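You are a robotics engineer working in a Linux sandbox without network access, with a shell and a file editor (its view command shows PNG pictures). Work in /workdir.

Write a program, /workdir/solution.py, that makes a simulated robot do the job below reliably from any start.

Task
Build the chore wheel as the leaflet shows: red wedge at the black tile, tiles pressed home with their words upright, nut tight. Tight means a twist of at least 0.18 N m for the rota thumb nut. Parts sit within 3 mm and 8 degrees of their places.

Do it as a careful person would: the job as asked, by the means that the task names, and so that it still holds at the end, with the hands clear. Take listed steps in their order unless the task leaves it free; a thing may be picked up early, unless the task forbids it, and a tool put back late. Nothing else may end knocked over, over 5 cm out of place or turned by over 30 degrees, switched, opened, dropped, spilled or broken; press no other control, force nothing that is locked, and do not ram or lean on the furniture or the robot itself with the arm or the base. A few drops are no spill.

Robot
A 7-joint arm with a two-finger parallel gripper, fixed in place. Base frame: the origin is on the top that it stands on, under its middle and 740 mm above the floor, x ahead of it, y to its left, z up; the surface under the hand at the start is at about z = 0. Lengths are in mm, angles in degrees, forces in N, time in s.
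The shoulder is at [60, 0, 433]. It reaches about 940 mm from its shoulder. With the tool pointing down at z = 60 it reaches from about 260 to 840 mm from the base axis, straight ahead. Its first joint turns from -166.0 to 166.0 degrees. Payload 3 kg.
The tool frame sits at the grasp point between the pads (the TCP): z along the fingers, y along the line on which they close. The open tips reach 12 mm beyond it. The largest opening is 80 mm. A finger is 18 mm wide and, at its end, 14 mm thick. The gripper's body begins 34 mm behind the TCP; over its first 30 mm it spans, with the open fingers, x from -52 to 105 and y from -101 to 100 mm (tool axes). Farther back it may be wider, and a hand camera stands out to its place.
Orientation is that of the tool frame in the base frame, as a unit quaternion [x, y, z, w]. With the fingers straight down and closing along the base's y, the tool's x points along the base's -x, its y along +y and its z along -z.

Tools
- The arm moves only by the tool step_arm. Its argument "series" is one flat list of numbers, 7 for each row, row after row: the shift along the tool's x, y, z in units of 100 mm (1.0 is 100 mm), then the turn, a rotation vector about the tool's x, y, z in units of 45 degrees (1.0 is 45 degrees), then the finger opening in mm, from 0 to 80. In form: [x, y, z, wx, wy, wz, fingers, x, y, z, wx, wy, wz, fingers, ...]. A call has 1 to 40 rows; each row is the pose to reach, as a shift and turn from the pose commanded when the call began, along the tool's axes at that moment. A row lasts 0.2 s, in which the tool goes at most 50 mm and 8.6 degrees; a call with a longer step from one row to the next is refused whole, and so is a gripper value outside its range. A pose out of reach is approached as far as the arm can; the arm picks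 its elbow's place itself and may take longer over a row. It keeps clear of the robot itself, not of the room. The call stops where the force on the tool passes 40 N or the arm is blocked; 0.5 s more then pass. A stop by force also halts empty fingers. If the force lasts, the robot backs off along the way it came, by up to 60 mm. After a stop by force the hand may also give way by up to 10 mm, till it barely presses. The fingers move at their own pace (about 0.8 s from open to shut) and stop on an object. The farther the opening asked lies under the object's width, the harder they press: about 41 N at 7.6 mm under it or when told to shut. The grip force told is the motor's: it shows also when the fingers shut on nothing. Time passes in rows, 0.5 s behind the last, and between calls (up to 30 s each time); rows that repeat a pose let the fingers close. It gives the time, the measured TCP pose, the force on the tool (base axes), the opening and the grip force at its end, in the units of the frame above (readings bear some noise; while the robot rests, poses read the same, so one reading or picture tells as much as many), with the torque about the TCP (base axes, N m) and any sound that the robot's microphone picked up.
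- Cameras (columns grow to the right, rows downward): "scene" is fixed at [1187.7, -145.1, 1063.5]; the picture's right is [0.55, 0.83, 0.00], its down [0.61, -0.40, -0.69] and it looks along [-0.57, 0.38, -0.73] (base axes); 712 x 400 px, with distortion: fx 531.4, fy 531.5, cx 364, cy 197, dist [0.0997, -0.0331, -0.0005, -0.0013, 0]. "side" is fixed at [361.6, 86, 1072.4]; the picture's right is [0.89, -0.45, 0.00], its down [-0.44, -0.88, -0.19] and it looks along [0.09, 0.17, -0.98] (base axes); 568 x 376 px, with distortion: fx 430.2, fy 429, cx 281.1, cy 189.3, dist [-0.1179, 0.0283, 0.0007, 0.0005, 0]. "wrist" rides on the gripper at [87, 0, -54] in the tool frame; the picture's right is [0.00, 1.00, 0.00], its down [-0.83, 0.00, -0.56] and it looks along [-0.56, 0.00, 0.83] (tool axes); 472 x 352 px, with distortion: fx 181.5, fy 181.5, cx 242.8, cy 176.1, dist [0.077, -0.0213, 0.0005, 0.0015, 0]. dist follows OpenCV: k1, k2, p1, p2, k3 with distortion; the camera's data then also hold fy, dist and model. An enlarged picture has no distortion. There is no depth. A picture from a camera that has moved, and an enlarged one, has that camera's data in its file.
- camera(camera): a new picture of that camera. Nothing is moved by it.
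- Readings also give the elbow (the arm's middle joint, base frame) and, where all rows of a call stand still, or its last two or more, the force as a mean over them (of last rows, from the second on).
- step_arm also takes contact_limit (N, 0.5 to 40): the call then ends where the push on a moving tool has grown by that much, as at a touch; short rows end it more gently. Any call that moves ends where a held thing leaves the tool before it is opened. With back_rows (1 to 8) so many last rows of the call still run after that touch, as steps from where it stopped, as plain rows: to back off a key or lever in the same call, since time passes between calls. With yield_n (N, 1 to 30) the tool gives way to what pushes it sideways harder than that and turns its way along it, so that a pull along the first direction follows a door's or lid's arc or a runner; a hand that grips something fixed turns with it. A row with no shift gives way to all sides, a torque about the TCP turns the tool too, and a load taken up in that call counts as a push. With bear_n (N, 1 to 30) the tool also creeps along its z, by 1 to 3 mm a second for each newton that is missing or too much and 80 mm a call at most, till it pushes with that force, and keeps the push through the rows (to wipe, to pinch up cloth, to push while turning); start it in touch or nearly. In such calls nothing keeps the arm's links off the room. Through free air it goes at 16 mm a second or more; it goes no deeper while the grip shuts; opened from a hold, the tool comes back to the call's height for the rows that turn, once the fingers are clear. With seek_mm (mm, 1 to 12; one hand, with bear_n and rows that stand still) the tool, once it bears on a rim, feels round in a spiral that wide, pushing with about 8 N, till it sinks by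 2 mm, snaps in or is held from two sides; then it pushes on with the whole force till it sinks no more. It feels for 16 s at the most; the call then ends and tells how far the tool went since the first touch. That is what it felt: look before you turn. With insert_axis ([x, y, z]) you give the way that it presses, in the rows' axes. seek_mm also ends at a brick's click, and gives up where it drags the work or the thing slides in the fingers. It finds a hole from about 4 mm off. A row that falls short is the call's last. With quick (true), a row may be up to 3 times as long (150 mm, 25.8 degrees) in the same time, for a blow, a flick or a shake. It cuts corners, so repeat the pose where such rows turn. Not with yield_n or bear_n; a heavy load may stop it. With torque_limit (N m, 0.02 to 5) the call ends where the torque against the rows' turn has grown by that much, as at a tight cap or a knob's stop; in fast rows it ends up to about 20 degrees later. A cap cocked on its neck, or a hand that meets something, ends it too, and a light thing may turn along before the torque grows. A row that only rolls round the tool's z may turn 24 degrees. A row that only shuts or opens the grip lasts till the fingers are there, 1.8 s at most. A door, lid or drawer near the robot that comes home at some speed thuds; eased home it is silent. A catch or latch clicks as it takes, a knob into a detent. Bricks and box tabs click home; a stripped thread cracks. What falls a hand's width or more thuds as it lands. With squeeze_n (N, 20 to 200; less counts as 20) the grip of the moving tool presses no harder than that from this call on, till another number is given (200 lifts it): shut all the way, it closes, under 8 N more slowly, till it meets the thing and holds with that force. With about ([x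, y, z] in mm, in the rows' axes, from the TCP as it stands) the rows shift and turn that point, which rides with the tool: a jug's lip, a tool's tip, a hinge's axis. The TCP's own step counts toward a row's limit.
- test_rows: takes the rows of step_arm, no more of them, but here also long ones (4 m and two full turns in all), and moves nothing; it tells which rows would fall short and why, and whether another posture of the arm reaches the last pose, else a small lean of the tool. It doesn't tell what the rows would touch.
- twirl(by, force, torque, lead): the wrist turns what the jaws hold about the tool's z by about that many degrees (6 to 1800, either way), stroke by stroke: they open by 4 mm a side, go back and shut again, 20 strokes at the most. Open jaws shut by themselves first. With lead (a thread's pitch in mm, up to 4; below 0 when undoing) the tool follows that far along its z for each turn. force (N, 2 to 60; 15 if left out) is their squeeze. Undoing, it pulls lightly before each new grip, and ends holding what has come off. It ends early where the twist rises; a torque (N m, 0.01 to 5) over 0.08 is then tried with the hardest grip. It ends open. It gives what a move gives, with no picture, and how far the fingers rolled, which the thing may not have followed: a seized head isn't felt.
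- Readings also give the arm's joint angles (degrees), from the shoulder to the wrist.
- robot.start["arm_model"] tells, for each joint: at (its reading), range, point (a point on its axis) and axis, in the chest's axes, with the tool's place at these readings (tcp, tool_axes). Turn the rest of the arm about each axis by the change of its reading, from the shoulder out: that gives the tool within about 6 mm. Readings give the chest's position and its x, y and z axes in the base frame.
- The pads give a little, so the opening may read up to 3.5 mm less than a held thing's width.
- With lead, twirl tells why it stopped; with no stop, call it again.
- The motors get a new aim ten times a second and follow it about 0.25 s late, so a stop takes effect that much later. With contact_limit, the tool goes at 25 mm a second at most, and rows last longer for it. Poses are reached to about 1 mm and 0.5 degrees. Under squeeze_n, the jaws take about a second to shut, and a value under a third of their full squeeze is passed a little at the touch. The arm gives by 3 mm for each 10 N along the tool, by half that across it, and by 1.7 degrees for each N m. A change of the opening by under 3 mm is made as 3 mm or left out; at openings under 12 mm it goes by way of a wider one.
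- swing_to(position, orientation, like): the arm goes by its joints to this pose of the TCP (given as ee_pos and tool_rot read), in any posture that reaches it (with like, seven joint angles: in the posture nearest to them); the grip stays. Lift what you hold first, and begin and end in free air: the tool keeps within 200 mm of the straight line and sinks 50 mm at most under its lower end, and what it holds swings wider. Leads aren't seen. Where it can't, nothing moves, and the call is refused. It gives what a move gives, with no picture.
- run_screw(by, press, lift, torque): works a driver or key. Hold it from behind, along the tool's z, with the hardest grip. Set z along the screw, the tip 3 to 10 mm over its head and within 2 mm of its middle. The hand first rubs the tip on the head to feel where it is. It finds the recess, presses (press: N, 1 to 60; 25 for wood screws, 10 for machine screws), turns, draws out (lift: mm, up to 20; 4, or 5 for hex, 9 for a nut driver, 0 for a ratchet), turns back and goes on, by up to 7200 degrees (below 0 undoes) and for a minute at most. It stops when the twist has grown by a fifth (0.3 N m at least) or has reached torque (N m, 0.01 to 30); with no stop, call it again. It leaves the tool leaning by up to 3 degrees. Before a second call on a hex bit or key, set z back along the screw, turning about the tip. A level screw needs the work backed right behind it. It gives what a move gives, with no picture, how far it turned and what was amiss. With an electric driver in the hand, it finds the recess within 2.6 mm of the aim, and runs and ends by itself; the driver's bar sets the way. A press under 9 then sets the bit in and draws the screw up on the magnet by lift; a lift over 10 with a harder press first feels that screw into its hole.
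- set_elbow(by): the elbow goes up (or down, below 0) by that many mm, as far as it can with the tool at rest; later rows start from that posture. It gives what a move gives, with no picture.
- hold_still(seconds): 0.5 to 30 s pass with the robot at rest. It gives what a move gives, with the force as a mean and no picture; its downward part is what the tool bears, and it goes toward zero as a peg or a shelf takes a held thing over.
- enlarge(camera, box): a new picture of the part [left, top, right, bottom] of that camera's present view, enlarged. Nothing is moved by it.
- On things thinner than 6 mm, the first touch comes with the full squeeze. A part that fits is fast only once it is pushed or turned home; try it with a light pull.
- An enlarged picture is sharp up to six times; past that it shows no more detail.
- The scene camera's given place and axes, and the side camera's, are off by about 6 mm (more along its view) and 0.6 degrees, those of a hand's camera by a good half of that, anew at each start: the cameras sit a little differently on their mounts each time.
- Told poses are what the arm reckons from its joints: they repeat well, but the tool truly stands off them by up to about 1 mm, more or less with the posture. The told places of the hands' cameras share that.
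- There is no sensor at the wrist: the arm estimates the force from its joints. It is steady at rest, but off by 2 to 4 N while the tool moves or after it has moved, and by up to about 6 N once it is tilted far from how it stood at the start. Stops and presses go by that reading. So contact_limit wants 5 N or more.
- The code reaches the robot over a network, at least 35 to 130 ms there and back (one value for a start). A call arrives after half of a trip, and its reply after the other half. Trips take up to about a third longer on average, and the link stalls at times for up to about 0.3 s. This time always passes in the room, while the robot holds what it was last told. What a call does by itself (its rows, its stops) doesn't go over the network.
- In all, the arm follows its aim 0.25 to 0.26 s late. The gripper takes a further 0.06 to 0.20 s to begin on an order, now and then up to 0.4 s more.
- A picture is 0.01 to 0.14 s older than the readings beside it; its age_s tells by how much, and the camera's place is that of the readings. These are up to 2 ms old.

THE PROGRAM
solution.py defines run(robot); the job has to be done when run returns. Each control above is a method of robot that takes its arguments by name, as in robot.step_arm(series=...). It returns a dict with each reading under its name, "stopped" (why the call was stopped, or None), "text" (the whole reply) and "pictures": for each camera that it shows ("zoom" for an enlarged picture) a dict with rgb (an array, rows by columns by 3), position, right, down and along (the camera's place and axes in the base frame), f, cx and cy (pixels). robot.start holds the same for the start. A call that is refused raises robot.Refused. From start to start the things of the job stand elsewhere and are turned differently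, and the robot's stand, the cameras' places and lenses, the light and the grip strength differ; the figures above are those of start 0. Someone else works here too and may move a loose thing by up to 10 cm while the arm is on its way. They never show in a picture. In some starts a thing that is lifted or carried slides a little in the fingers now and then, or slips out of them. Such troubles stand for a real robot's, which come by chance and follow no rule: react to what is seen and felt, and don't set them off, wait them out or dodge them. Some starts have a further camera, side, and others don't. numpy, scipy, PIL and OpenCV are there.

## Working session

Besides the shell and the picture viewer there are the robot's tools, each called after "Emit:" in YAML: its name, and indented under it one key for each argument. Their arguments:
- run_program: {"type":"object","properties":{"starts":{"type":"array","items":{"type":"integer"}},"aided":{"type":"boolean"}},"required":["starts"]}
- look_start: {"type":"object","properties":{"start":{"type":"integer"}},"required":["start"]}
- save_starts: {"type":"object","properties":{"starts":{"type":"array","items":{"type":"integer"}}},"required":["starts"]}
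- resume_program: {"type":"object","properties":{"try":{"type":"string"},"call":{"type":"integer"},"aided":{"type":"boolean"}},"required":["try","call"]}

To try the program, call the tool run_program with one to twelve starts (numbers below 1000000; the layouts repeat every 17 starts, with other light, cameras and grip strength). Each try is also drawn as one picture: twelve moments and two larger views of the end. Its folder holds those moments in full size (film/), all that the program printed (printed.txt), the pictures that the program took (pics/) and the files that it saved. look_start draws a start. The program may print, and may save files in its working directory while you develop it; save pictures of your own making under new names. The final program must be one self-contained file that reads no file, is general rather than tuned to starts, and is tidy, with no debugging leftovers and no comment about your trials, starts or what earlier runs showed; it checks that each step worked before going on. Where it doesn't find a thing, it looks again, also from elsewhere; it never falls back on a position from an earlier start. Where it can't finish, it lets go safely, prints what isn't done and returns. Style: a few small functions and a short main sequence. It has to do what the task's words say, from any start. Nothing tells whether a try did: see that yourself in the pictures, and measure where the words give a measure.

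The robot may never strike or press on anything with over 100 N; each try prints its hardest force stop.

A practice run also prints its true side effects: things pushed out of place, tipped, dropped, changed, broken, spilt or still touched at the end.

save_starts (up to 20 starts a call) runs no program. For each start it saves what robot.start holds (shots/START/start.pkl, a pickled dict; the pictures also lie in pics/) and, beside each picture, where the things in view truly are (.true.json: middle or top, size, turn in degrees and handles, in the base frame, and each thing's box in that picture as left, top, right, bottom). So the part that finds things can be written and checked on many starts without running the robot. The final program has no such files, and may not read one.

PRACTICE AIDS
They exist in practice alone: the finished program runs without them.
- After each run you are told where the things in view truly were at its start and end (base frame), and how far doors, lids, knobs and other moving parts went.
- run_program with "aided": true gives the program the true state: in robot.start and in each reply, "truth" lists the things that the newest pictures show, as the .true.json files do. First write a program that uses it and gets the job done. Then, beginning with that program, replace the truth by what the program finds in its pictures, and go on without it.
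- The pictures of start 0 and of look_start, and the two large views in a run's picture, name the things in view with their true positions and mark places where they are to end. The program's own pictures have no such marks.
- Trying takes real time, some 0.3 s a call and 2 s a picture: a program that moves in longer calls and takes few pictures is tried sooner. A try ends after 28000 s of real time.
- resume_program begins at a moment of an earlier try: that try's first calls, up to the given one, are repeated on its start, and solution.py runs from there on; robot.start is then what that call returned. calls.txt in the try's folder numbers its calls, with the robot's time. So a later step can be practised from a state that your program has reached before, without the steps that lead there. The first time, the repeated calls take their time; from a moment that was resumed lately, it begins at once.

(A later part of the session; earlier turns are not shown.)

```bash
cd /workdir && cat src/b_vision.py src/b2_find.py
```

```text
# ---------------------------------------------------------------- pictures

def project(picture, points):
    """Pixels of points given in the camera's axes; far off the picture for those out of its sight."""
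    x, y = (points[..., k] / np.maximum(points[..., 2], 1e-3) for k in (0, 1))
    square = x * x + y * y
    k1, k2, p1, p2, k3 = picture.get("dist", np.zeros(5))
    gain = 1 + k1 * square + k2 * square ** 2 + k3 * square ** 3
    u = x * gain + 2 * p1 * x * y + p2 * (square + 2 * x * x)
    v = y * gain + 2 * p2 * x * y + p1 * (square + 2 * y * y)
    pixels = np.stack([picture["f"] * u + picture["cx"], picture.get("fy", picture["f"]) * v + picture["cy"]], -1)
    return np.where((square < 2.9)[..., None], pixels, 3000 * np.sign(np.stack([x, y], -1)))


def sample(image, pixels):
    return cv2.remap(image, pixels.astype(np.float32), None, cv2.INTER_LINEAR, borderMode=cv2.BORDER_REPLICATE)


class View:
    """A picture with its camera, and the hand (a shape and its pose) where that is in the way."""

    def __init__(self, picture, hand=()):
        self.picture, self.rgb, self.hand = picture, picture["rgb"], list(hand)
        self.pose = frame(picture["position"], np.array([picture[k] for k in ("right", "down", "along")]).T)
        smooth = cv2.GaussianBlur(16 * np.sqrt(self.rgb.astype(np.float32) + 4), (0, 0), 1)
        self.slopes = [cv2.Sobel(smooth, cv2.CV_32F, k, 1 - k) / 8 for k in (1, 0)]
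        self.grain = np.median(norm(self.slopes[0], axis=2))

    def pixels(self, points, pose=np.eye(4)):
        return project(self.picture, apply(inv(self.pose) @ pose, points))

    def shows(self, pixels, border=4):
        return ((pixels > border) & (pixels < np.array(self.rgb.shape[1::-1]) - 1 - border)).all(-1)

    def outline(self, shape, pose, blockers):
        """The shape's edge points that are in sight, and the way across each edge in the picture."""
        eye = inv(pose) @ self.pose[:, 3]
        points, directions = shape.edges_seen_from(eye[:3])
        pixels = self.pixels(points, pose)
        seen = self.shows(pixels)
        for other, place in list(blockers) + self.hand:
            local = inv(place) @ pose
            seen[seen] = ~other.hides(apply(local, points[seen]), (local @ eye)[:3], 0.3)
        along = (self.pixels(points + 0.1 * directions, pose) - pixels)[seen]
        return points[seen], along[:, ::-1] * [1, -1] / (norm(along, axis=1)[:, None] + 1e-9)

    def edges_across(self, pixels, across, half):
        """On lines across the pixels: how clear an edge lies at each step (0 to 1), and just where."""
        steps = np.arange(-half - 1, half + 2)
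        probes = pixels[:, None] + steps[:, None] * across[:, None]
        along = (across[:, ::-1] * [1, -1])[:, None]
        slope = sum(sample(self.slopes[k], probes + side * along) * across[:, k, None, None].astype(np.float32)
                    for k in (0, 1) for side in (-2.5, 0, 2.5)) / 3
        strength = norm(slope, axis=2)
        sharp = norm(slope - 0.8 * ndimage.median_filter(slope, (1, 11, 1)), axis=2)[:, 1:-1]
        before, middle, after = strength[:, :-2], strength[:, 1:-1], strength[:, 2:]
        merit = (middle >= before) * (middle > after) * sharp ** 2 / (sharp ** 2 + (2.5 * self.grain + 0.5) ** 2)
        return merit, steps[1:-1] + (0.5 * (before - after) / (before - 2 * middle + after - 1e-9)).clip(-0.5, 0.5)


def best_change(merit, slope, values, spreads, share, sharpest):
    """The change of the values that moves most edge points onto edges: a swarm search."""
    chance, half = np.random.default_rng(0), merit.shape[1] // 2
    rows = np.arange(len(merit)) * merit.shape[1]
    kept = np.zeros((1, len(values)))
    for stage, blur in enumerate(np.geomspace(max(half / 7, 1.5), max(sharpest, 1), 5)):
        hill = -0.5 * (np.arange(-int(2 * blur), int(2 * blur) + 1)[None] / blur) ** 2
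        eased = ndimage.grey_dilation(merit, structure=0.6 * hill).ravel()
        jitter = chance.normal(size=(1500, len(values))) * spreads * share * 0.45 ** stage
        tried = np.vstack([kept, kept[np.arange(1500) % len(kept)] + jitter])
        steps = (tried.astype(np.float32) @ slope.T.astype(np.float32) + (half + 0.5)).astype(int)
        score = 60 * eased[rows + steps.clip(0, 2 * half)].mean(1) - 0.5 * (((values + tried) / spreads) ** 2).sum(1)
        kept = tried[np.argsort(-score)[:50]]
    return kept[0]


def least_squares_change(merit, offsets, slope, values, spreads, weight):
    """The change that fits the nearest edges best; offsets and slope count in standard errors."""
    change = np.zeros(len(values))
    for _ in range(5):
        trust = merit * np.exp(-0.5 * ((offsets - (slope @ change)[:, None]) / 2.5) ** 2)
        nearest = np.arange(len(merit)), trust.argmax(1)
        pull = slope.T * trust[nearest] * weight / len(merit)
        change = np.linalg.solve(pull @ slope + np.diag(spreads ** -2), pull @ offsets[nearest] - values / spreads ** 2)
    return change, trust[nearest].mean()


def fit(views, shape, poses_for, spreads, blockers=(), shares=(1, 0.3, 0, 0)):
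    """The values that lay the shape's edges on those of the pictures, and how well they lie (0 to 1).

    poses_for gives the shape's pose in each view; spreads say how far each value may stray from 0.
    """
    spreads = np.asarray(spreads, float)
    values, support = np.zeros(len(spreads)), 0
    for share in shares:
        nudged = [poses_for(values + nudge) for nudge in 1e-3 * np.eye(len(values))]
        lines, slopes, errors = [], [], []
        for k, (view, pose) in enumerate(zip(views, poses_for(values))):
            points, across = view.outline(shape, pose, blockers)
            if len(points) > 10:
                pixels = view.pixels(points, pose)
                lines.append((view, pixels, across))
                slopes.append([((view.pixels(points, poses[k]) - pixels) * across).sum(1) * 1e3 for poses in nudged])
                scale = view.picture["f"] / norm(apply(pose, points) - view.pose[:3, 3], axis=1)
                errors.append(np.hypot(0.15 * scale, 0.45))
        if not lines:
            return values, 0
        slope, error = np.hstack(slopes).T, np.concatenate(errors)[:, None]
        half = int(min(2.5 * share * np.percentile(norm(slope * spreads, axis=1), 95) + 7, 80))
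        merit, offsets = map(np.vstack, zip(*(view.edges_across(*line, half) for view, *line in lines)))
        if share:
            values = values + best_change(merit, slope, values, spreads, share, 1.5 * error.mean())
        else:
            change, support = least_squares_change(merit, offsets / error, slope / error, values, spreads, 25 * len(lines))
            values = values + change
    return values, support


def refine(views, shape, guess, spreads, pivot=None, blockers=(), **options):
    """The shape's pose near the guess; it may shift along and turn about the pivot's axes."""
    pivot = guess if pivot is None else pivot

    def moved(six):
        return pivot @ twist(six) @ inv(pivot) @ guess

    six, support = fit(views, shape, lambda six: [moved(six)] * len(views), spreads, blockers, **options)
    return moved(six), support


# ---------------------------------------------------------------- finding things

def flattened(view, plane, half, step):
    """The picture laid on the plane, half pixels to each side: columns along its x, rows along its y."""
    ticks = np.arange(-half, half + 1) * step
    points = apply(plane, np.stack(np.meshgrid(ticks, ticks, [0]), -1)[:, :, 0])
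    pixels = view.pixels(points)
    seen = view.shows(pixels, 1)
    seen[seen] = ~STAND.hides(points[seen], view.pose[:3, 3], 0)
    return np.float32(sample(view.rgb, pixels)), np.float32(seen)


def edge_field(rgb):
    """For each pixel the way across its edge, as a vector at twice that angle; long at clear edges."""
    smooth = cv2.GaussianBlur(16 * np.sqrt(rgb + 4), (0, 0), 1)
    x, y = (cv2.Sobel(smooth, cv2.CV_32F, k, 1 - k) / 8 for k in (1, 0))
    field = np.stack([(x * x - y * y).sum(2), 2 * (x * y).sum(2)], -1)
    return field / ((x * x + y * y).sum(2, keepdims=True) + 8)


def tinted(rgb, colour):
    hue, stray, least, most, brightest = (*colour, 255)[:5]
    hsv = cv2.cvtColor(rgb, cv2.COLOR_RGB2HSV)
    glare = (hsv[..., 2] > 235) & (hsv[..., 1] < least)
    vivid = (hsv[..., 1] >= least) & (hsv[..., 1] <= most) & (hsv[..., 2] <= brightest)
    return np.float32(glare | vivid & (abs(wrap(hsv[..., 0] - hue)) <= stray))


def lettering(word, height, step):
    """The white word as it stands on a tile's face."""
    ink = cv2.putText(np.zeros((120, 400), np.uint8), word, (10, 90), cv2.FONT_HERSHEY_SIMPLEX, 3, 255, 14)
    x, y, width, depth = cv2.boundingRect(ink)
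    ticks = [np.arange(-round(size / step), round(size / step) + 1) * step for size in (25, 9.5)]
    pixels = np.stack(np.meshgrid(*ticks), -1) * [width / 43, -depth / height] + [x + width / 2, y + depth / 2]
    return sample(cv2.GaussianBlur(np.float32(ink), (0, 0), 3.5 * step), pixels)


def stencils(look, step):
    """The edges of a thing's face, and its area, as filters for a flattened picture."""
    edges = look.shape.edges
    x, y, _, along_x, along_y = edges[(abs(edges[:, 2] - look.face) < 0.5) & (abs(edges[:, 5]) < 0.1), :5].T
    half = int(abs(np.r_[x, y]).max() / step) + 1
    pixels = np.int32(np.round(np.c_[x, y] / step)) + half
    rim, area = np.zeros((2 * half + 1, 2 * half + 1, 2), np.float32), np.zeros((2 * half + 1,) * 2, np.float32)
    np.add.at(rim, tuple(pixels.T[::-1]), np.c_[along_y ** 2 - along_x ** 2, -2 * along_x * along_y] / len(x))
    cv2.fillConvexPoly(area, cv2.convexHull(pixels), 1)
    return rim, area / area.sum()


def matched(image, stencil, method=cv2.TM_CCORR):
    rows, columns = (size // 2 for size in stencil.shape[:2])
    return cv2.matchTemplate(cv2.copyMakeBorder(image, rows, rows, columns, columns, cv2.BORDER_CONSTANT), stencil, method)


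def likeness(rgb, look, step):
    """How well the colour, and the word if there is one, fit with the thing at each pixel (0 to 1)."""
    score = (matched(tinted(rgb, look.colour), stencils(look, step)[1]) / 0.45).clip(0, 1)
    if look.word:
        strokes = (image - cv2.GaussianBlur(image, (0, 0), 3 / step) for image in (rgb.min(2), lettering(*look.word, step)))
        score *= matched(*strokes, cv2.TM_CCOEFF_NORMED).clip(0)
    return score


def likeness_at(view, look, pose):
    rgb, _ = flattened(view, pose @ at(z=look.face), int(abs(look.corners()[:, :2]).max()) + 4, 1)
    middle = len(rgb) // 2
    return likeness(rgb, look, 1)[middle - 3:middle + 4, middle - 3:middle + 4].max()


def sightings(view, look, middle, reach, step):
    """Scores and poses, the best first, of what may be the thing, upright near the middle and on its level."""
    half, rim, found = int(reach / step), stencils(look, step)[0], []
    flat, seen = flattened(view, at(*middle[:2], middle[2] + look.face), half, step)
    for yaw in np.arange(0, look.period or 1, 3 if look is BOARD else 5):
        turn = cv2.getRotationMatrix2D((half, half), float(yaw), 1)
        rgb, inside = (cv2.warpAffine(image, turn, seen.shape) for image in (flat, seen))
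        score = 1 if look.word else matched(edge_field(rgb) * cv2.erode(inside, None, iterations=2)[..., None], rim)
        score = score * likeness(rgb, look, step) * inside
        peaks = np.argwhere((score == ndimage.maximum_filter(score, 9)) & (score > 0.6 * score.max() + 0.02))
        found += [(score[y, x], at(*middle, yaw) @ at((x - half) * step, (y - half) * step)) for y, x in peaks]
    kept = []
    for score, pose in sorted(found, key=lambda pair: -pair[0])[:200]:
        if len(kept) < 4 and all(gap(pose, other)[0] > 20 for _, other in kept):
            kept.append((score, pose))
    return kept
```

```bash
cd /workdir && cat src/c_arm.py
```

```text
# ---------------------------------------------------------------- the arm

OVERLOOK, SIGHT = 300, 230
PITCH, SNUG, TIGHT = 1.25, 0.15, 0.22


def raised(pose, by):
    return at(z=by) @ pose


def backed(pose, by):
    return pose @ at(z=-by)


def polar(pose):
    """Radius, bearing and height about the shoulder, and the tool's yaw within the wrist's range."""
    x, y = pose[:2, 3] - SHOULDER
    bearing = np.degrees(np.arctan2(y, x))
    return np.array([np.hypot(x, y), bearing, pose[2, 3], bearing + 45 + wrap(yaw_of(pose) - bearing - 45)])


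def outward(pose, least):
    """The pose, moved out from the shoulder if it lies nearer than that."""
    radius, bearing, _, _ = polar(pose)
    return at(*max(0, least - radius) * at(yaw=bearing)[:2, 0]) @ pose


def straight(start, *goals, step=30):
    way = [start]
    for goal in goals:
        distance, angle = gap(way[-1], goal)
        count = int(max(distance / step, angle / 7)) + 1
        way += [between(way[-1], goal, k / count) for k in range(1, count + 1)]
    return way[1:]


def arc(a, b):
    """An eased way round the robot's base from a to b."""
    start, end = polar(a), polar(b)
    leans = [frame(axes=(at(yaw=-yaw_of(pose)) @ pose)[:3, :3]) for pose in (a, b)]
    turn = abs(end[3] - start[3]) + gap(*leans)[1]
    count = int(max(gap(a, b)[0] / 24, turn / 5.2)) + 2
    way = []
    for time in np.arange(1, count + 1) / count:
        share = time - 0.4 * np.sin(2 * np.pi * time) / (2 * np.pi)
        radius, bearing, height, yaw = start + share * (end - start)
        way.append(at(*SHOULDER + radius * at(yaw=bearing)[:2, 0], height, yaw) @ between(*leans, share))
    return way


def way_up(pose, height):
    """Up from a pose near the table, and out from whatever the tool leans under and from the robot's body."""
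    way = [raised(pose, 10)]
    if tilt_of(pose) > 10 and STAND.distance(raised(pose, 85 - pose[2, 3])[None, :3, 3]) < 130 > pose[2, 3] + 30:
        way.append(backed(way[-1], 60))
    for level, radius in ((130, 0), (165, 320), (height, 350)):
        way.append(outward(raised(way[-1], max(min(level, height) - way[-1][2, 3], 0)), radius))
        if height < level + 15:
            return way


def route(start, goal, height=130):
    """Up to the height, or along at a high start's height, round to the goal, and down."""
    height = max(height, min(start[2, 3], OVERLOOK) if start[2, 3] > 250 else 0)
    out, back = ([pose] if pose[2, 3] > height - 25 else way_up(pose, height) for pose in (start, goal))
    return straight(start, *out) + arc(out[-1], back[-1]) + straight(*back[::-1], goal)


class Arm:
    """Moves in the base frame, and pictures of the hand's camera."""

    def __init__(self, robot):
        self.robot, self.opening, self.heard = robot, 80, ""
        self.read(robot.start)
        self.aim = self.pose
        self.lens = robot.start["pictures"]["wrist"]
        self.camera = inv(self.pose) @ View(self.lens).pose

    def read(self, reply):
        self.reply, self.width = reply, reply["width"]
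        self.pose = frame(reply["ee_pos"], Rotation.from_quat(reply["tool_rot"]).as_matrix())
        self.heard += "".join(line for line in reply["text"].splitlines() if line.startswith("heard"))
        return reply

    def rows(self, way):
        series, last = [], np.zeros(3)
        for pose in way:
            six = untwist(inv(self.aim) @ pose)
            axis = six[3:] / (norm(six[3:]) + 1e-9)
            last = min((six[3:] + turn * axis for turn in (0, -360, 360)), key=lambda same: norm(same - last))
            series += [*(six[:3] / 100).tolist(), *(last / 45).tolist(), float(self.opening)]
        return series

    def reaches(self, way):
        kept = way[::-max(3, len(way) // 40 + 1)][::-1]
        try:
            return "every row is in reach" in self.robot.test_rows(series=self.rows(kept))["text"]
        except self.robot.Refused:
            return False

    def follow(self, way, settle=3, **options):
        """Runs through the poses and lets the arm settle; tells why it stopped early, if it did."""
        poses = straight(self.aim, *way, step=45) + way[-1:] * settle
        for first in range(0, len(poses), 40):
            part = poses[first:first + 40]
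            stopped = self.read(self.robot.step_arm(series=self.rows(part), **options))["stopped"]
            short = "out of reach" in self.reply["text"]
            self.aim = self.pose if stopped or short or "bear_n" in options else part[-1]
            if stopped and "left the tool" in stopped:
                raise Trouble("it slipped out of the fingers")
            if stopped or short:
                return stopped

    def go(self, way, within=3):
        """A move through free air."""
        for _ in range(3):
            stopped = self.follow(way)
            if stopped:
                raise Trouble(stopped)
            self.aim = between(self.aim, self.pose, 1 if gap(self.aim, self.pose)[0] > 1.2 else 0.4)
            miss = gap(self.pose, way[-1])[0]
            if miss < within:
                return
            way = way[np.argmin([sum(gap(self.pose, pose)) for pose in way]) + 2:] or way[-1:]
        if miss > 4:
            raise Trouble("the arm fell short")

    def feel(self, target, step=3, limit=7):
        """Goes straight towards the target, slowly, till it is there or a touch holds it up."""
        for _ in range(6):
            before = self.pose
            stopped = self.follow(straight(self.aim, target, step=step), settle=0, contact_limit=limit)
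            if not stopped or gap(before, self.pose)[0] < 1:
                break

    def grip(self, opening, **options):
        self.opening = min(opening, 80)
        self.follow([self.aim], settle=1, **options)

    def travel(self, goal, height=130, within=3):
        self.go(route(self.aim, goal, height), within)

    def unwind(self):
        """Rises, and swings wrist and elbow back into their easy posture, with the tool pointing down."""
        self.go(straight(self.aim, *way_up(self.aim, 165)), within=25)
        radius, bearing, height, _ = polar(self.aim)
        goal = tool_at((*SHOULDER + np.clip(radius, 320, 620) * at(yaw=bearing)[:2, 0], min(height, 220)), bearing)
        turn = Rotation.from_matrix(goal[:3, :3]).as_quat()
        with contextlib.suppress(self.robot.Refused):
            self.read(self.robot.swing_to(position=goal[:3, 3].tolist(), orientation=turn.tolist(),
                                          like=[float(bearing), 15, 0, 140, 0, 25, 0]))
            self.aim = self.pose

    def ease_shoulder(self):
        if abs(self.reply["joint angles"][2]) > 60 or abs(self.reply["joint angles"][4]) > 100:
            self.unwind()

    def twirl(self, by, torque):
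        """Turns the nut in the jaws; tells whether the twist has risen to the torque."""
        self.read(self.robot.twirl(by=by, force=15, torque=torque, lead=PITCH if by > 0 else -PITCH))
        self.aim, self.opening = self.pose, self.width
        return "rose to the torque" in self.reply["text"]

    def hidden_share(self, part, pose, tool):
        """How much of the part the robot's stand hides from the hand's camera."""
        return STAND.hides(apply(pose, part.corners()), (tool @ self.camera)[:3, 3], 0).mean()

    def look_from_aside(self, spot):
        """Takes the hand over the spot, turned well away from how it stands."""
        radius, bearing, _, _ = polar(frame(spot))
        yaws = bearing + np.array([-20, 100] if radius > 280 else [70, 135])
        self.travel(outward(tool_at((*spot[:2], 150), max(yaws, key=lambda yaw: abs(yaw - polar(self.aim)[3]))), 320))

    def overlook(self, spot, side=0):
        """A picture of the table round the spot from high above, or None if the arm cannot get there."""
        stances = [(0, 28), (80, 28), (150, 28), (-70, 28)]
        self.ease_shoulder()
        for turn, lean in stances[side % 4:] + stances[:side % 4] + [(0, 0)]:
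            tool = tool_at((0, 0, 0), polar(frame(spot))[1] + turn, lean)
            eye = tool @ self.camera
            sight = eye[:3, :3] @ [0, -0.15, 1]
            tool[:3, 3] = spot + sight / sight[2] * (OVERLOOK - spot[2] + eye[2, 3]) - eye[:3, 3]
            if STAND.distance(apply(tool, hand_points(80))) > 40 and self.reaches(route(self.aim, tool, OVERLOOK)):
                self.travel(tool, OVERLOOK, within=10)
                return self.look(spot + np.c_[circle(SIGHT, corners=8), np.zeros(8)])

    def look(self, points=None):
        """An enlarged picture of the hand's camera that takes in the points, or nearly all it sees."""
        size = np.array(self.lens["rgb"].shape[1::-1])
        low, high = np.zeros(2), size * [1, 0.84]
        if points is not None:
            pixels = project(self.lens, apply(inv(self.pose @ self.camera), points))
            low, high = pixels.min(0).clip(0, size), pixels.max(0).clip(0, size)
        half = size * np.clip(((high - low) / size).max(), 1 / 6, 0.84) / 2
        middle = ((low + high) / 2).clip(half, size - half)
        reply = self.robot.enlarge(camera="wrist", box=[int(v) for v in (*middle - half, *middle + half)])
        view = View(reply["pictures"]["zoom"], [(hand_shape(self.width + 2.5), self.pose), (STAND, np.eye(4))])
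        view.pose = self.pose @ self.camera
        return view
```

```bash
cd /workdir && sed -n 1,330p src/d_job.py
```

```text
# ---------------------------------------------------------------- what is where

FINDING_ORDER = sorted(ORDER, key=lambda name: (name in ("black tile", "nut"), name != "disc"))
SEARCH_SPOTS = [(x, y) for y in (10, -170, 130) for x in (-270, 270, 0)]
LEVELS = 3, BOARD_TOP, 38
WHEEL = "spacer", "disc", "wedge", "cap", "nut"


def pivot_at(pose, point):
    return frame(apply(pose, np.array(point, float)))


class World:
    """What is known of the board, the wheel's spin on it, and the loose, held and built parts."""

    def __init__(self, arm):
        self.arm, self.board, self.leaflet, self.spin = arm, None, None, 0
        self.loose, self.last_seen, self.built, self.held = {}, {}, [], None

    def seat(self, name):
        return self.board @ at(yaw=0 if "tile" in name else self.spin) @ PARTS[name].seat

    def note(self, name, pose):
        """Notes where a loose part lies; the leaflet must stand behind it."""
        self.loose[name], self.last_seen[name.split(",")[0]] = pose, apply(pose, np.r_[PARTS[name].handle, 0])
        across, towards = (inv(self.leaflet) @ pose)[:2, 3]
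        self.leaflet = self.leaflet @ at(0, max(0, towards - 130) * (abs(across) < 180))

    def missing(self):
        return [name for name in ORDER if name not in self.built]

    def assembly(self, *kinds, without=None):
        """The board with all that is built on it, or just the built things of these kinds."""
        shape = Shape().add(BOARD.shape, np.eye(4)) if not kinds or "board" in kinds else Shape()
        for name in self.built:
            if name != without and (not kinds or name.split()[-1] in kinds):
                shape.add(PARTS[name].shape, inv(self.board) @ self.seat(name))
        return shape

    def clearance(self, tool, opening, skip):
        """The room between the hand and all that is known, but for one loose part."""
        points = apply(tool, hand_points(opening))
        things = [(self.assembly(), self.board), (LEAFLET, self.leaflet)]
        things += [(PARTS[name].shape, pose) for name, pose in self.loose.items() if name != skip]
        rooms = [shape.distance(apply(inv(pose), points)) for shape, pose in things]
        return min(STAND.distance(points) - 4, 8 * (points[:, 2].min() + 0.5), *rooms)

    def height(self, name):
        """How far the held part's underside is above its seat: under its handle, or at a tile's highest corner."""
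        points = oblong(56, 24) if "tile" in name else [PARTS[name].handle]
        return max((inv(self.seat(name)) @ self.arm.pose @ self.held @ at(*point))[2, 3] for point in points)

    # ------------------------------------------------------------ the board

    def board_spots(self):
        """Where to look for the board: where it was, where the fixed cameras suggest, and all round."""
        if self.board is not None:
            yield self.board[:3, 3] * [1, 1, 0]
        view = View(self.arm.robot.camera(camera="scene")["pictures"]["scene"])
        guesses = [refine([view], BOARD.shape, guess, [4, 4, 5, 0.3, 0.3, 2])
                   for _, guess in sightings(view, BOARD, np.array([200, 0, 0]), 900, 4)]
        for pose, _ in sorted(guesses, key=lambda guess: -guess[1])[:3]:
            yield pose[:3, 3] * [1, 1, 0]
        for bearing in (0, 35, -35, 70, -70):
            yield np.r_[SHOULDER, 0] + 450 * at(yaw=bearing)[:3, 0]

    def find_board(self, name=None):
        for side, spot in enumerate(self.board_spots()):
            view = self.arm.overlook(spot, side)
            for _, guess in sightings(view, BOARD, spot, 300, 2.5) if view else []:
                pose, support = refine([view], self.assembly("board", "tile"), guess, [4, 4, 3, 0.2, 0.2, 2],
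                                       blockers=self.in_hand(name) + [(self.assembly(*WHEEL), guess)])
                if support > 0.6:
                    old = np.eye(4) if self.board is None else self.board
                    self.board = at(*pose[:2, 3], old[2, 3], yaw_of(pose) - yaw_of(old)) @ frame(axes=old[:3, :3])
                    if self.leaflet is None:
                        moved = 30 < norm(spot - self.board[:3, 3]) < 125
                        self.leaflet = frame(spot, self.board[:3, :3]) if moved else self.board
                    return self.see_wheel([view], name, range(-60, 61, 15))
        raise Trouble("the board was not found")

    def calibrate(self):
        """Finds the board's exact pose and the camera's true place on the hand, from several sides."""
        arm, views = self.arm, []
        bearing = polar(self.board)[1]
        for turn, lean, height in ((0, 25, 190), (-75, 5, 190), (-20, 0, 115), (70, 10, 130), (150, 5, 170)):
            arm.travel(outward(tool_at(self.board[:3, 3] + [0, 0, height], bearing + turn, lean), 330))
            views.append(arm.look())

        def poses_for(values):
            board = self.board @ twist(values[:6])
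            return [view.pose @ inv(view.pose @ twist(values[6:])) @ board for view in views]

        values, support = fit(views, BOARD.shape, poses_for, [4, 4, 0.25, 0.05, 0.05, 1, 3, 3, 4, 0.3, 0.3, 0.3],
                              shares=(1, 0.6, 0.3, 0.15, 0, 0, 0))
        if support < 0.55:
            raise Trouble("the board was not made out")
        self.board, arm.camera = self.board @ twist(values[:6]), arm.camera @ twist(values[6:])

    def in_hand(self, name):
        return [] if self.held is None else [(PARTS[name].shape, self.arm.pose @ self.held)]

    def see_wheel(self, views, name, turns=(0,)):
        """Measures the wheel's spin; gives the shift by which it sits off the stud's axis."""
        if "disc" not in self.built:
            return np.eye(4)
        wheel, middle = self.assembly("disc", "wedge"), pivot_at(self.board, (0, 0, 40))
        blockers = self.in_hand(name) + [(self.assembly("cap", "nut"), self.board)]
        fits = [refine(views, wheel, self.board @ at(yaw=turn), [0.4, 0.4, 0.4, 0.2, 0.2, 6], middle, blockers)
                for turn in turns]
        pose, _ = max(fits, key=lambda one: one[1] - gap(self.board, one[0])[1] / 1000)
        turn = yaw_of(inv(self.board) @ pose)
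        self.spin += turn
        return pose @ inv(self.board @ at(yaw=turn))

    def see_board(self, name, views):
        """Measures the board anew, most of all at this part's seat; gives what see_wheel gives."""
        part = PARTS[name]
        blockers = self.in_hand(name) + [(self.assembly(*WHEEL), self.board)]
        board, support = refine(views, self.assembly("board", "tile"), self.board, [3, 3, 1, 0.15, 0.15, 1.5],
                                pivot_at(self.seat(name), (*part.handle, part.entry)), blockers)
        if 0 < support < 0.5:
            raise Trouble("the board is not where it was")
        self.board = board
        return self.see_wheel(views, name)

    # ------------------------------------------------------------ the parts

    def examine(self, name, guess, doubt):
        """A close look for a loose part near the guess: how surely it is there (0: not at all), its pose, the view."""
        part = PARTS[name]
        view = self.arm.look(apply(guess, part.corners(4 * doubt)))
        middle = guess @ at(*part.handle, part.face)
        pose, support = refine([view], part.shape, guess, [doubt, doubt, 0.8, 0.1, 0.1, 4], middle)
        if support < (0.55 if "nut" in name else 0.68):
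            tipped, rival = refine([view], part.shape, guess, [doubt, doubt, 6, 8, 8, 4], middle)
            pose, support = (tipped, rival) if rival > support + 0.12 else (pose, support)
        if part.word:
            pose = max((pose, pose @ at(yaw=180)), key=lambda way: likeness_at(view, part, way))
        least = 0.4 if part.word else 0.55 if name in ORDER or "nut" in name else 0.7
        shows = support > least and likeness_at(view, part, pose) > 0.58
        marked = 1 if part.word else 0.1 * (name in ("cap, upside down", "nut, upside down"))
        return shows * (support + marked), pose, view

    def recognise(self, name, guess, doubt):
        """Notes the part's pose, and gives the view, if it is near the guess."""
        sure, pose, view = self.examine(name, guess, doubt)
        self.loose.pop(name, None)
        if sure:
            self.note(name, pose)
            return view

    def could_lie(self, name, pose):
        """Whether the part would rest on something there, clear of all else, and is not just an empty socket."""
        middle = pose @ at(*PARTS[name].handle, 6)
        things = [(PARTS[other].shape, place) for other, place in self.loose.items()] + [(self.assembly(), self.board)]
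        room, behind = (min(shape.distance((inv(place) @ middle)[None, :3, 3]) for shape, place in some)
                        for some in (things, [(LEAFLET, self.leaflet @ at(0, 25)), (LEAFLET, self.leaflet @ at(0, 200))]))
        socket = name not in ORDER and gap(pose, self.seat("black tile"))[0] < 12
        return min(room, behind) > 0 and (pose[2, 3] < 10 or room < 20) and not socket

    def survey(self, spot, side=0, wanted=None):
        """Looks down on the spot and notes the loose parts that lie round it."""
        view = self.arm.overlook(spot * [1, 1, 0], side)
        if view is None:
            return
        self.loose = {name: pose for name, pose in self.loose.items() if norm(self.last_seen[name.split(",")[0]] - spot) > 130}
        for name in (name for name in FINDING_ORDER if name not in self.loose and name not in self.built):
            forms, levels = ([name] + TIPPED.get(name, []), LEVELS) if name == wanted else ([name], LEVELS[:1])
            found = [(form, *self.examine(form, guess, 2.5)) for form in forms for level in levels
                     for score, guess in sightings(view, PARTS[form], np.r_[spot[:2], level], SIGHT, 1.5)
                     if score > 0.55 and self.could_lie(form, guess)]
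            form, sure, pose, _ = max(found, key=lambda one: one[1], default=[None] * 4)
            if sure:
                self.note(form, pose)

    def find(self, name):
        """Looks for a loose part where it was last seen, and then all round the board; tells how it lies."""
        spots = [apply(self.board, np.array([x, y, 0])) for x, y in SEARCH_SPOTS]
        near = self.last_seen.get(name, self.board[:3, 3])
        forms, self.arm.opening = {name, *TIPPED.get(name, [])}, 80
        for side, spot in enumerate([near, near] + sorted(spots, key=lambda spot: norm(spot - near))):
            if not forms & {*self.loose}:
                self.survey(spot, side, name)
        if not forms & {*self.loose}:
            raise Trouble("it was not found")
        return min(forms & {*self.loose})

    def see_held(self, name):
        """Measures how the part sits in the fingers: as it did, unless it fits much better elsewhere."""
        arm, part = self.arm, PARTS[name]
        if arm.width < 5:
            raise Trouble("it is not in the fingers")
        guess, blockers = arm.pose @ self.held, [(self.assembly(), self.board)]
        if arm.hidden_share(part, guess, arm.pose) > 0.7:
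            return
        for margin in (7, 25):
            views = [arm.look(apply(guess, part.corners(margin)))]
            (pose, support), (slid, rival) = (refine(views, part.shape, guess, spreads, arm.pose, blockers) for spreads in (
                [0.4, 0.8, 0.4, 0.5, 0.7, 0.7], margin * np.array([0.25, 0.1, 0.3, 0.15, 0.5, 0.5])))
            if max(support, rival) > (0.6 if margin < 10 else 0.5):
                self.held = inv(arm.pose) @ (slid if rival > support + 0.07 else pose)
                return
        raise Trouble("it was not made out in the fingers")

    def see_seat(self, name):
        """Measures the board in a wide and a close picture of the part's seat; gives the wheel's shift and the views."""
        part, seat = PARTS[name], self.seat(name)
        points = PARTS["disc"].corners(4) if "wedge" in name else part.corners(15)
        views = [self.arm.look(), self.arm.look(np.vstack([apply(raised(seat, z), points) for z in (0, part.entry)]))]
        return self.see_board(name, views), views

    def shows_seated(self, name, views, slack=0):
        """Whether the views show the part true to its seat, and at most the slack above it."""
        part, guess, within = PARTS[name], raised(self.seat(name), slack / 2), 2.2 + slack / 2
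        middle, blockers = guess @ at(*part.handle), [(self.assembly(without=name), self.board)]
        pose, support = refine(views, part.shape, guess, [1, 1, min(within, 4), 3, 3, 3], middle, blockers)
        off = untwist(inv(middle) @ pose @ at(*part.handle))
        true = norm(off[3:5]) < 4.5 and abs(off[5]) < 5 and support > 0.58 if part.period else norm(off[3:5]) < 9
        return support > 0.5 and norm(off[:2]) < 2.6 and abs(off[2]) < within and true

    def sits(self, name, slack=0):
        """Looks, from two sides if in doubt, whether the part sits in its seat."""
        views = []
        for _ in range(2):
            if views or self.arm.aim[2, 3] > 240:
                self.arm.look_from_aside(self.last_seen[name])
            views += self.see_seat(name)[1]
            if self.shows_seated(name, views, slack):
                return True
        return False

    def wedges_sit(self):
        """Whether all wedges are still in their pockets; those that are not count as missing again."""
        _, views = self.see_seat("red wedge")
        strays = [name for name in self.built if "wedge" in name and not (self.shows_seated(name, views) or self.sits(name))]
        self.built = [name for name in self.built if name not in strays]
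        return not strays


# ---------------------------------------------------------------- the job

CARRY_HEIGHT, TRIES = 100, 7
HELD_UPRIGHT = "cap", "nut"
RESTS = [(100, 55), (-100, 55), (100, 105), (-100, 105)]


def strain(tool):
    """How awkward the wrist's turn is at this pose of the tool."""
    _, bearing, _, yaw = polar(tool)
    return max(0, abs(yaw - bearing - 45) - 100) / 10 + abs(wrap(yaw - bearing)) / 200


def grasp_on(part, yaw, lean=0):
    drop = 12 * np.cos(np.radians(lean)) + 8.3 * np.sin(np.radians(lean))
    return tool_at((*part.handle, part.tips + drop), yaw, lean)


class Job(World):
    """The steps of the assembly."""

    def __init__(self, arm):
        super().__init__(arm)
        self.picked, self.taken_from, self.felt_home = None, None, False
        self.tried, self.failures = [], 0

    def set_up(self):
        self.find_board()
        self.calibrate()
        for x, y in SEARCH_SPOTS[:2]:
            self.survey(apply(self.board, np.array([x, y, 0])))

    # ------------------------------------------------------------ picking up

    def grasp_cost(self, name, grasp, width):
        part, start = PARTS[name], self.loose[name]
        room = self.clearance(start @ grasp, width + 10, name)
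        near, far = (self.arm.hidden_share(part, start, tool) for tool in (start @ grasp, way_up(start @ grasp, 110)[-1]))
        cost = tilt_of(grasp) / 20 + strain(start @ grasp) + max(0, 8 - room) / 2 + near + 8 * far
        cost += 6 * (name in HELD_UPRIGHT and tilt_of(grasp) > 1)
        cost += sum(2 for tool in self.tried if max(gap(tool, start @ grasp)) < 18)
        if part.period == 360:
            goal = self.seat(name) @ grasp
            cost += strain(goal) / 2 + 10 * (self.clearance(goal, width + 8, name) < 0)
            cost += 2 * self.arm.hidden_share(part, self.seat(name), goal)
            cost += width / 8 * (abs(wrap(yaw_of(grasp) - 90, 180)) > 1)
        return cost if room > 0 else np.inf

    def choose_grasp(self, name, only=None):
        """The tool's pose on the part and the part's width there: clear of all else, and within reach."""
        part = PARTS[name]
        options = only or [(grasp_on(part, yaw, lean), width) for yaw, width in part.grips
                           for lean in ((42, 47) if name == "spacer" else (0, 20, 33, 40, 47))]
        costs = np.array([self.grasp_cost(name, *option) for option in options])
        self.arm.ease_shoulder()
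        for grasp, width in (options[k] for k in np.argsort(costs) if costs[k] < np.inf):
            way = route(self.arm.aim, self.loose[name] @ grasp)
            if part.period == 360:
                way += route(way[-1], self.seat(name) @ grasp)
            if self.arm.reaches(way):
                return grasp, width
        del self.loose[name]
        raise Trouble("there is no way to take hold of it")

    def pick(self, name, only=None):
        arm, part = self.arm, PARTS[name]
        expected, (grasp, width) = self.loose[name], self.choose_grasp(name, only)
        self.tried, arm.opening = self.tried + [expected @ grasp], 80
        arm.travel(way_up(expected @ grasp, 110)[-1])
        view = self.recognise(name, expected, 4)
        if view is None or max(gap(expected @ grasp, self.loose[name] @ grasp)) > 12:
            raise Trouble("it is not where it was")
        pose, arm.opening = self.loose.pop(name), width + 11
        arm.go(straight(arm.aim, backed(pose @ grasp, 55), backed(pose @ grasp, 25), step=15))
        arm.feel(pose @ grasp, 4)
        arm.follow([arm.aim], settle=2)
        if gap(arm.pose, pose @ grasp)[0] > 4:
            raise Trouble("the fingers met something")
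        pose, _ = refine([view, arm.look(apply(pose, part.corners(7)))], part.shape, pose, [1, 1, 0.6, 0.1, 0.1, 1])
        arm.grip(0)
        if abs(arm.width - width + 1) > 4:
            raise Trouble("the fingers missed it")
        self.held, self.picked, self.taken_from = inv(arm.pose) @ pose, name, pose
        self.tried, self.failures, self.felt_home, arm.heard = [], 0, False, ""

    def let_go(self, rise=60):
        arm = self.arm
        arm.grip(arm.width + 10)
```

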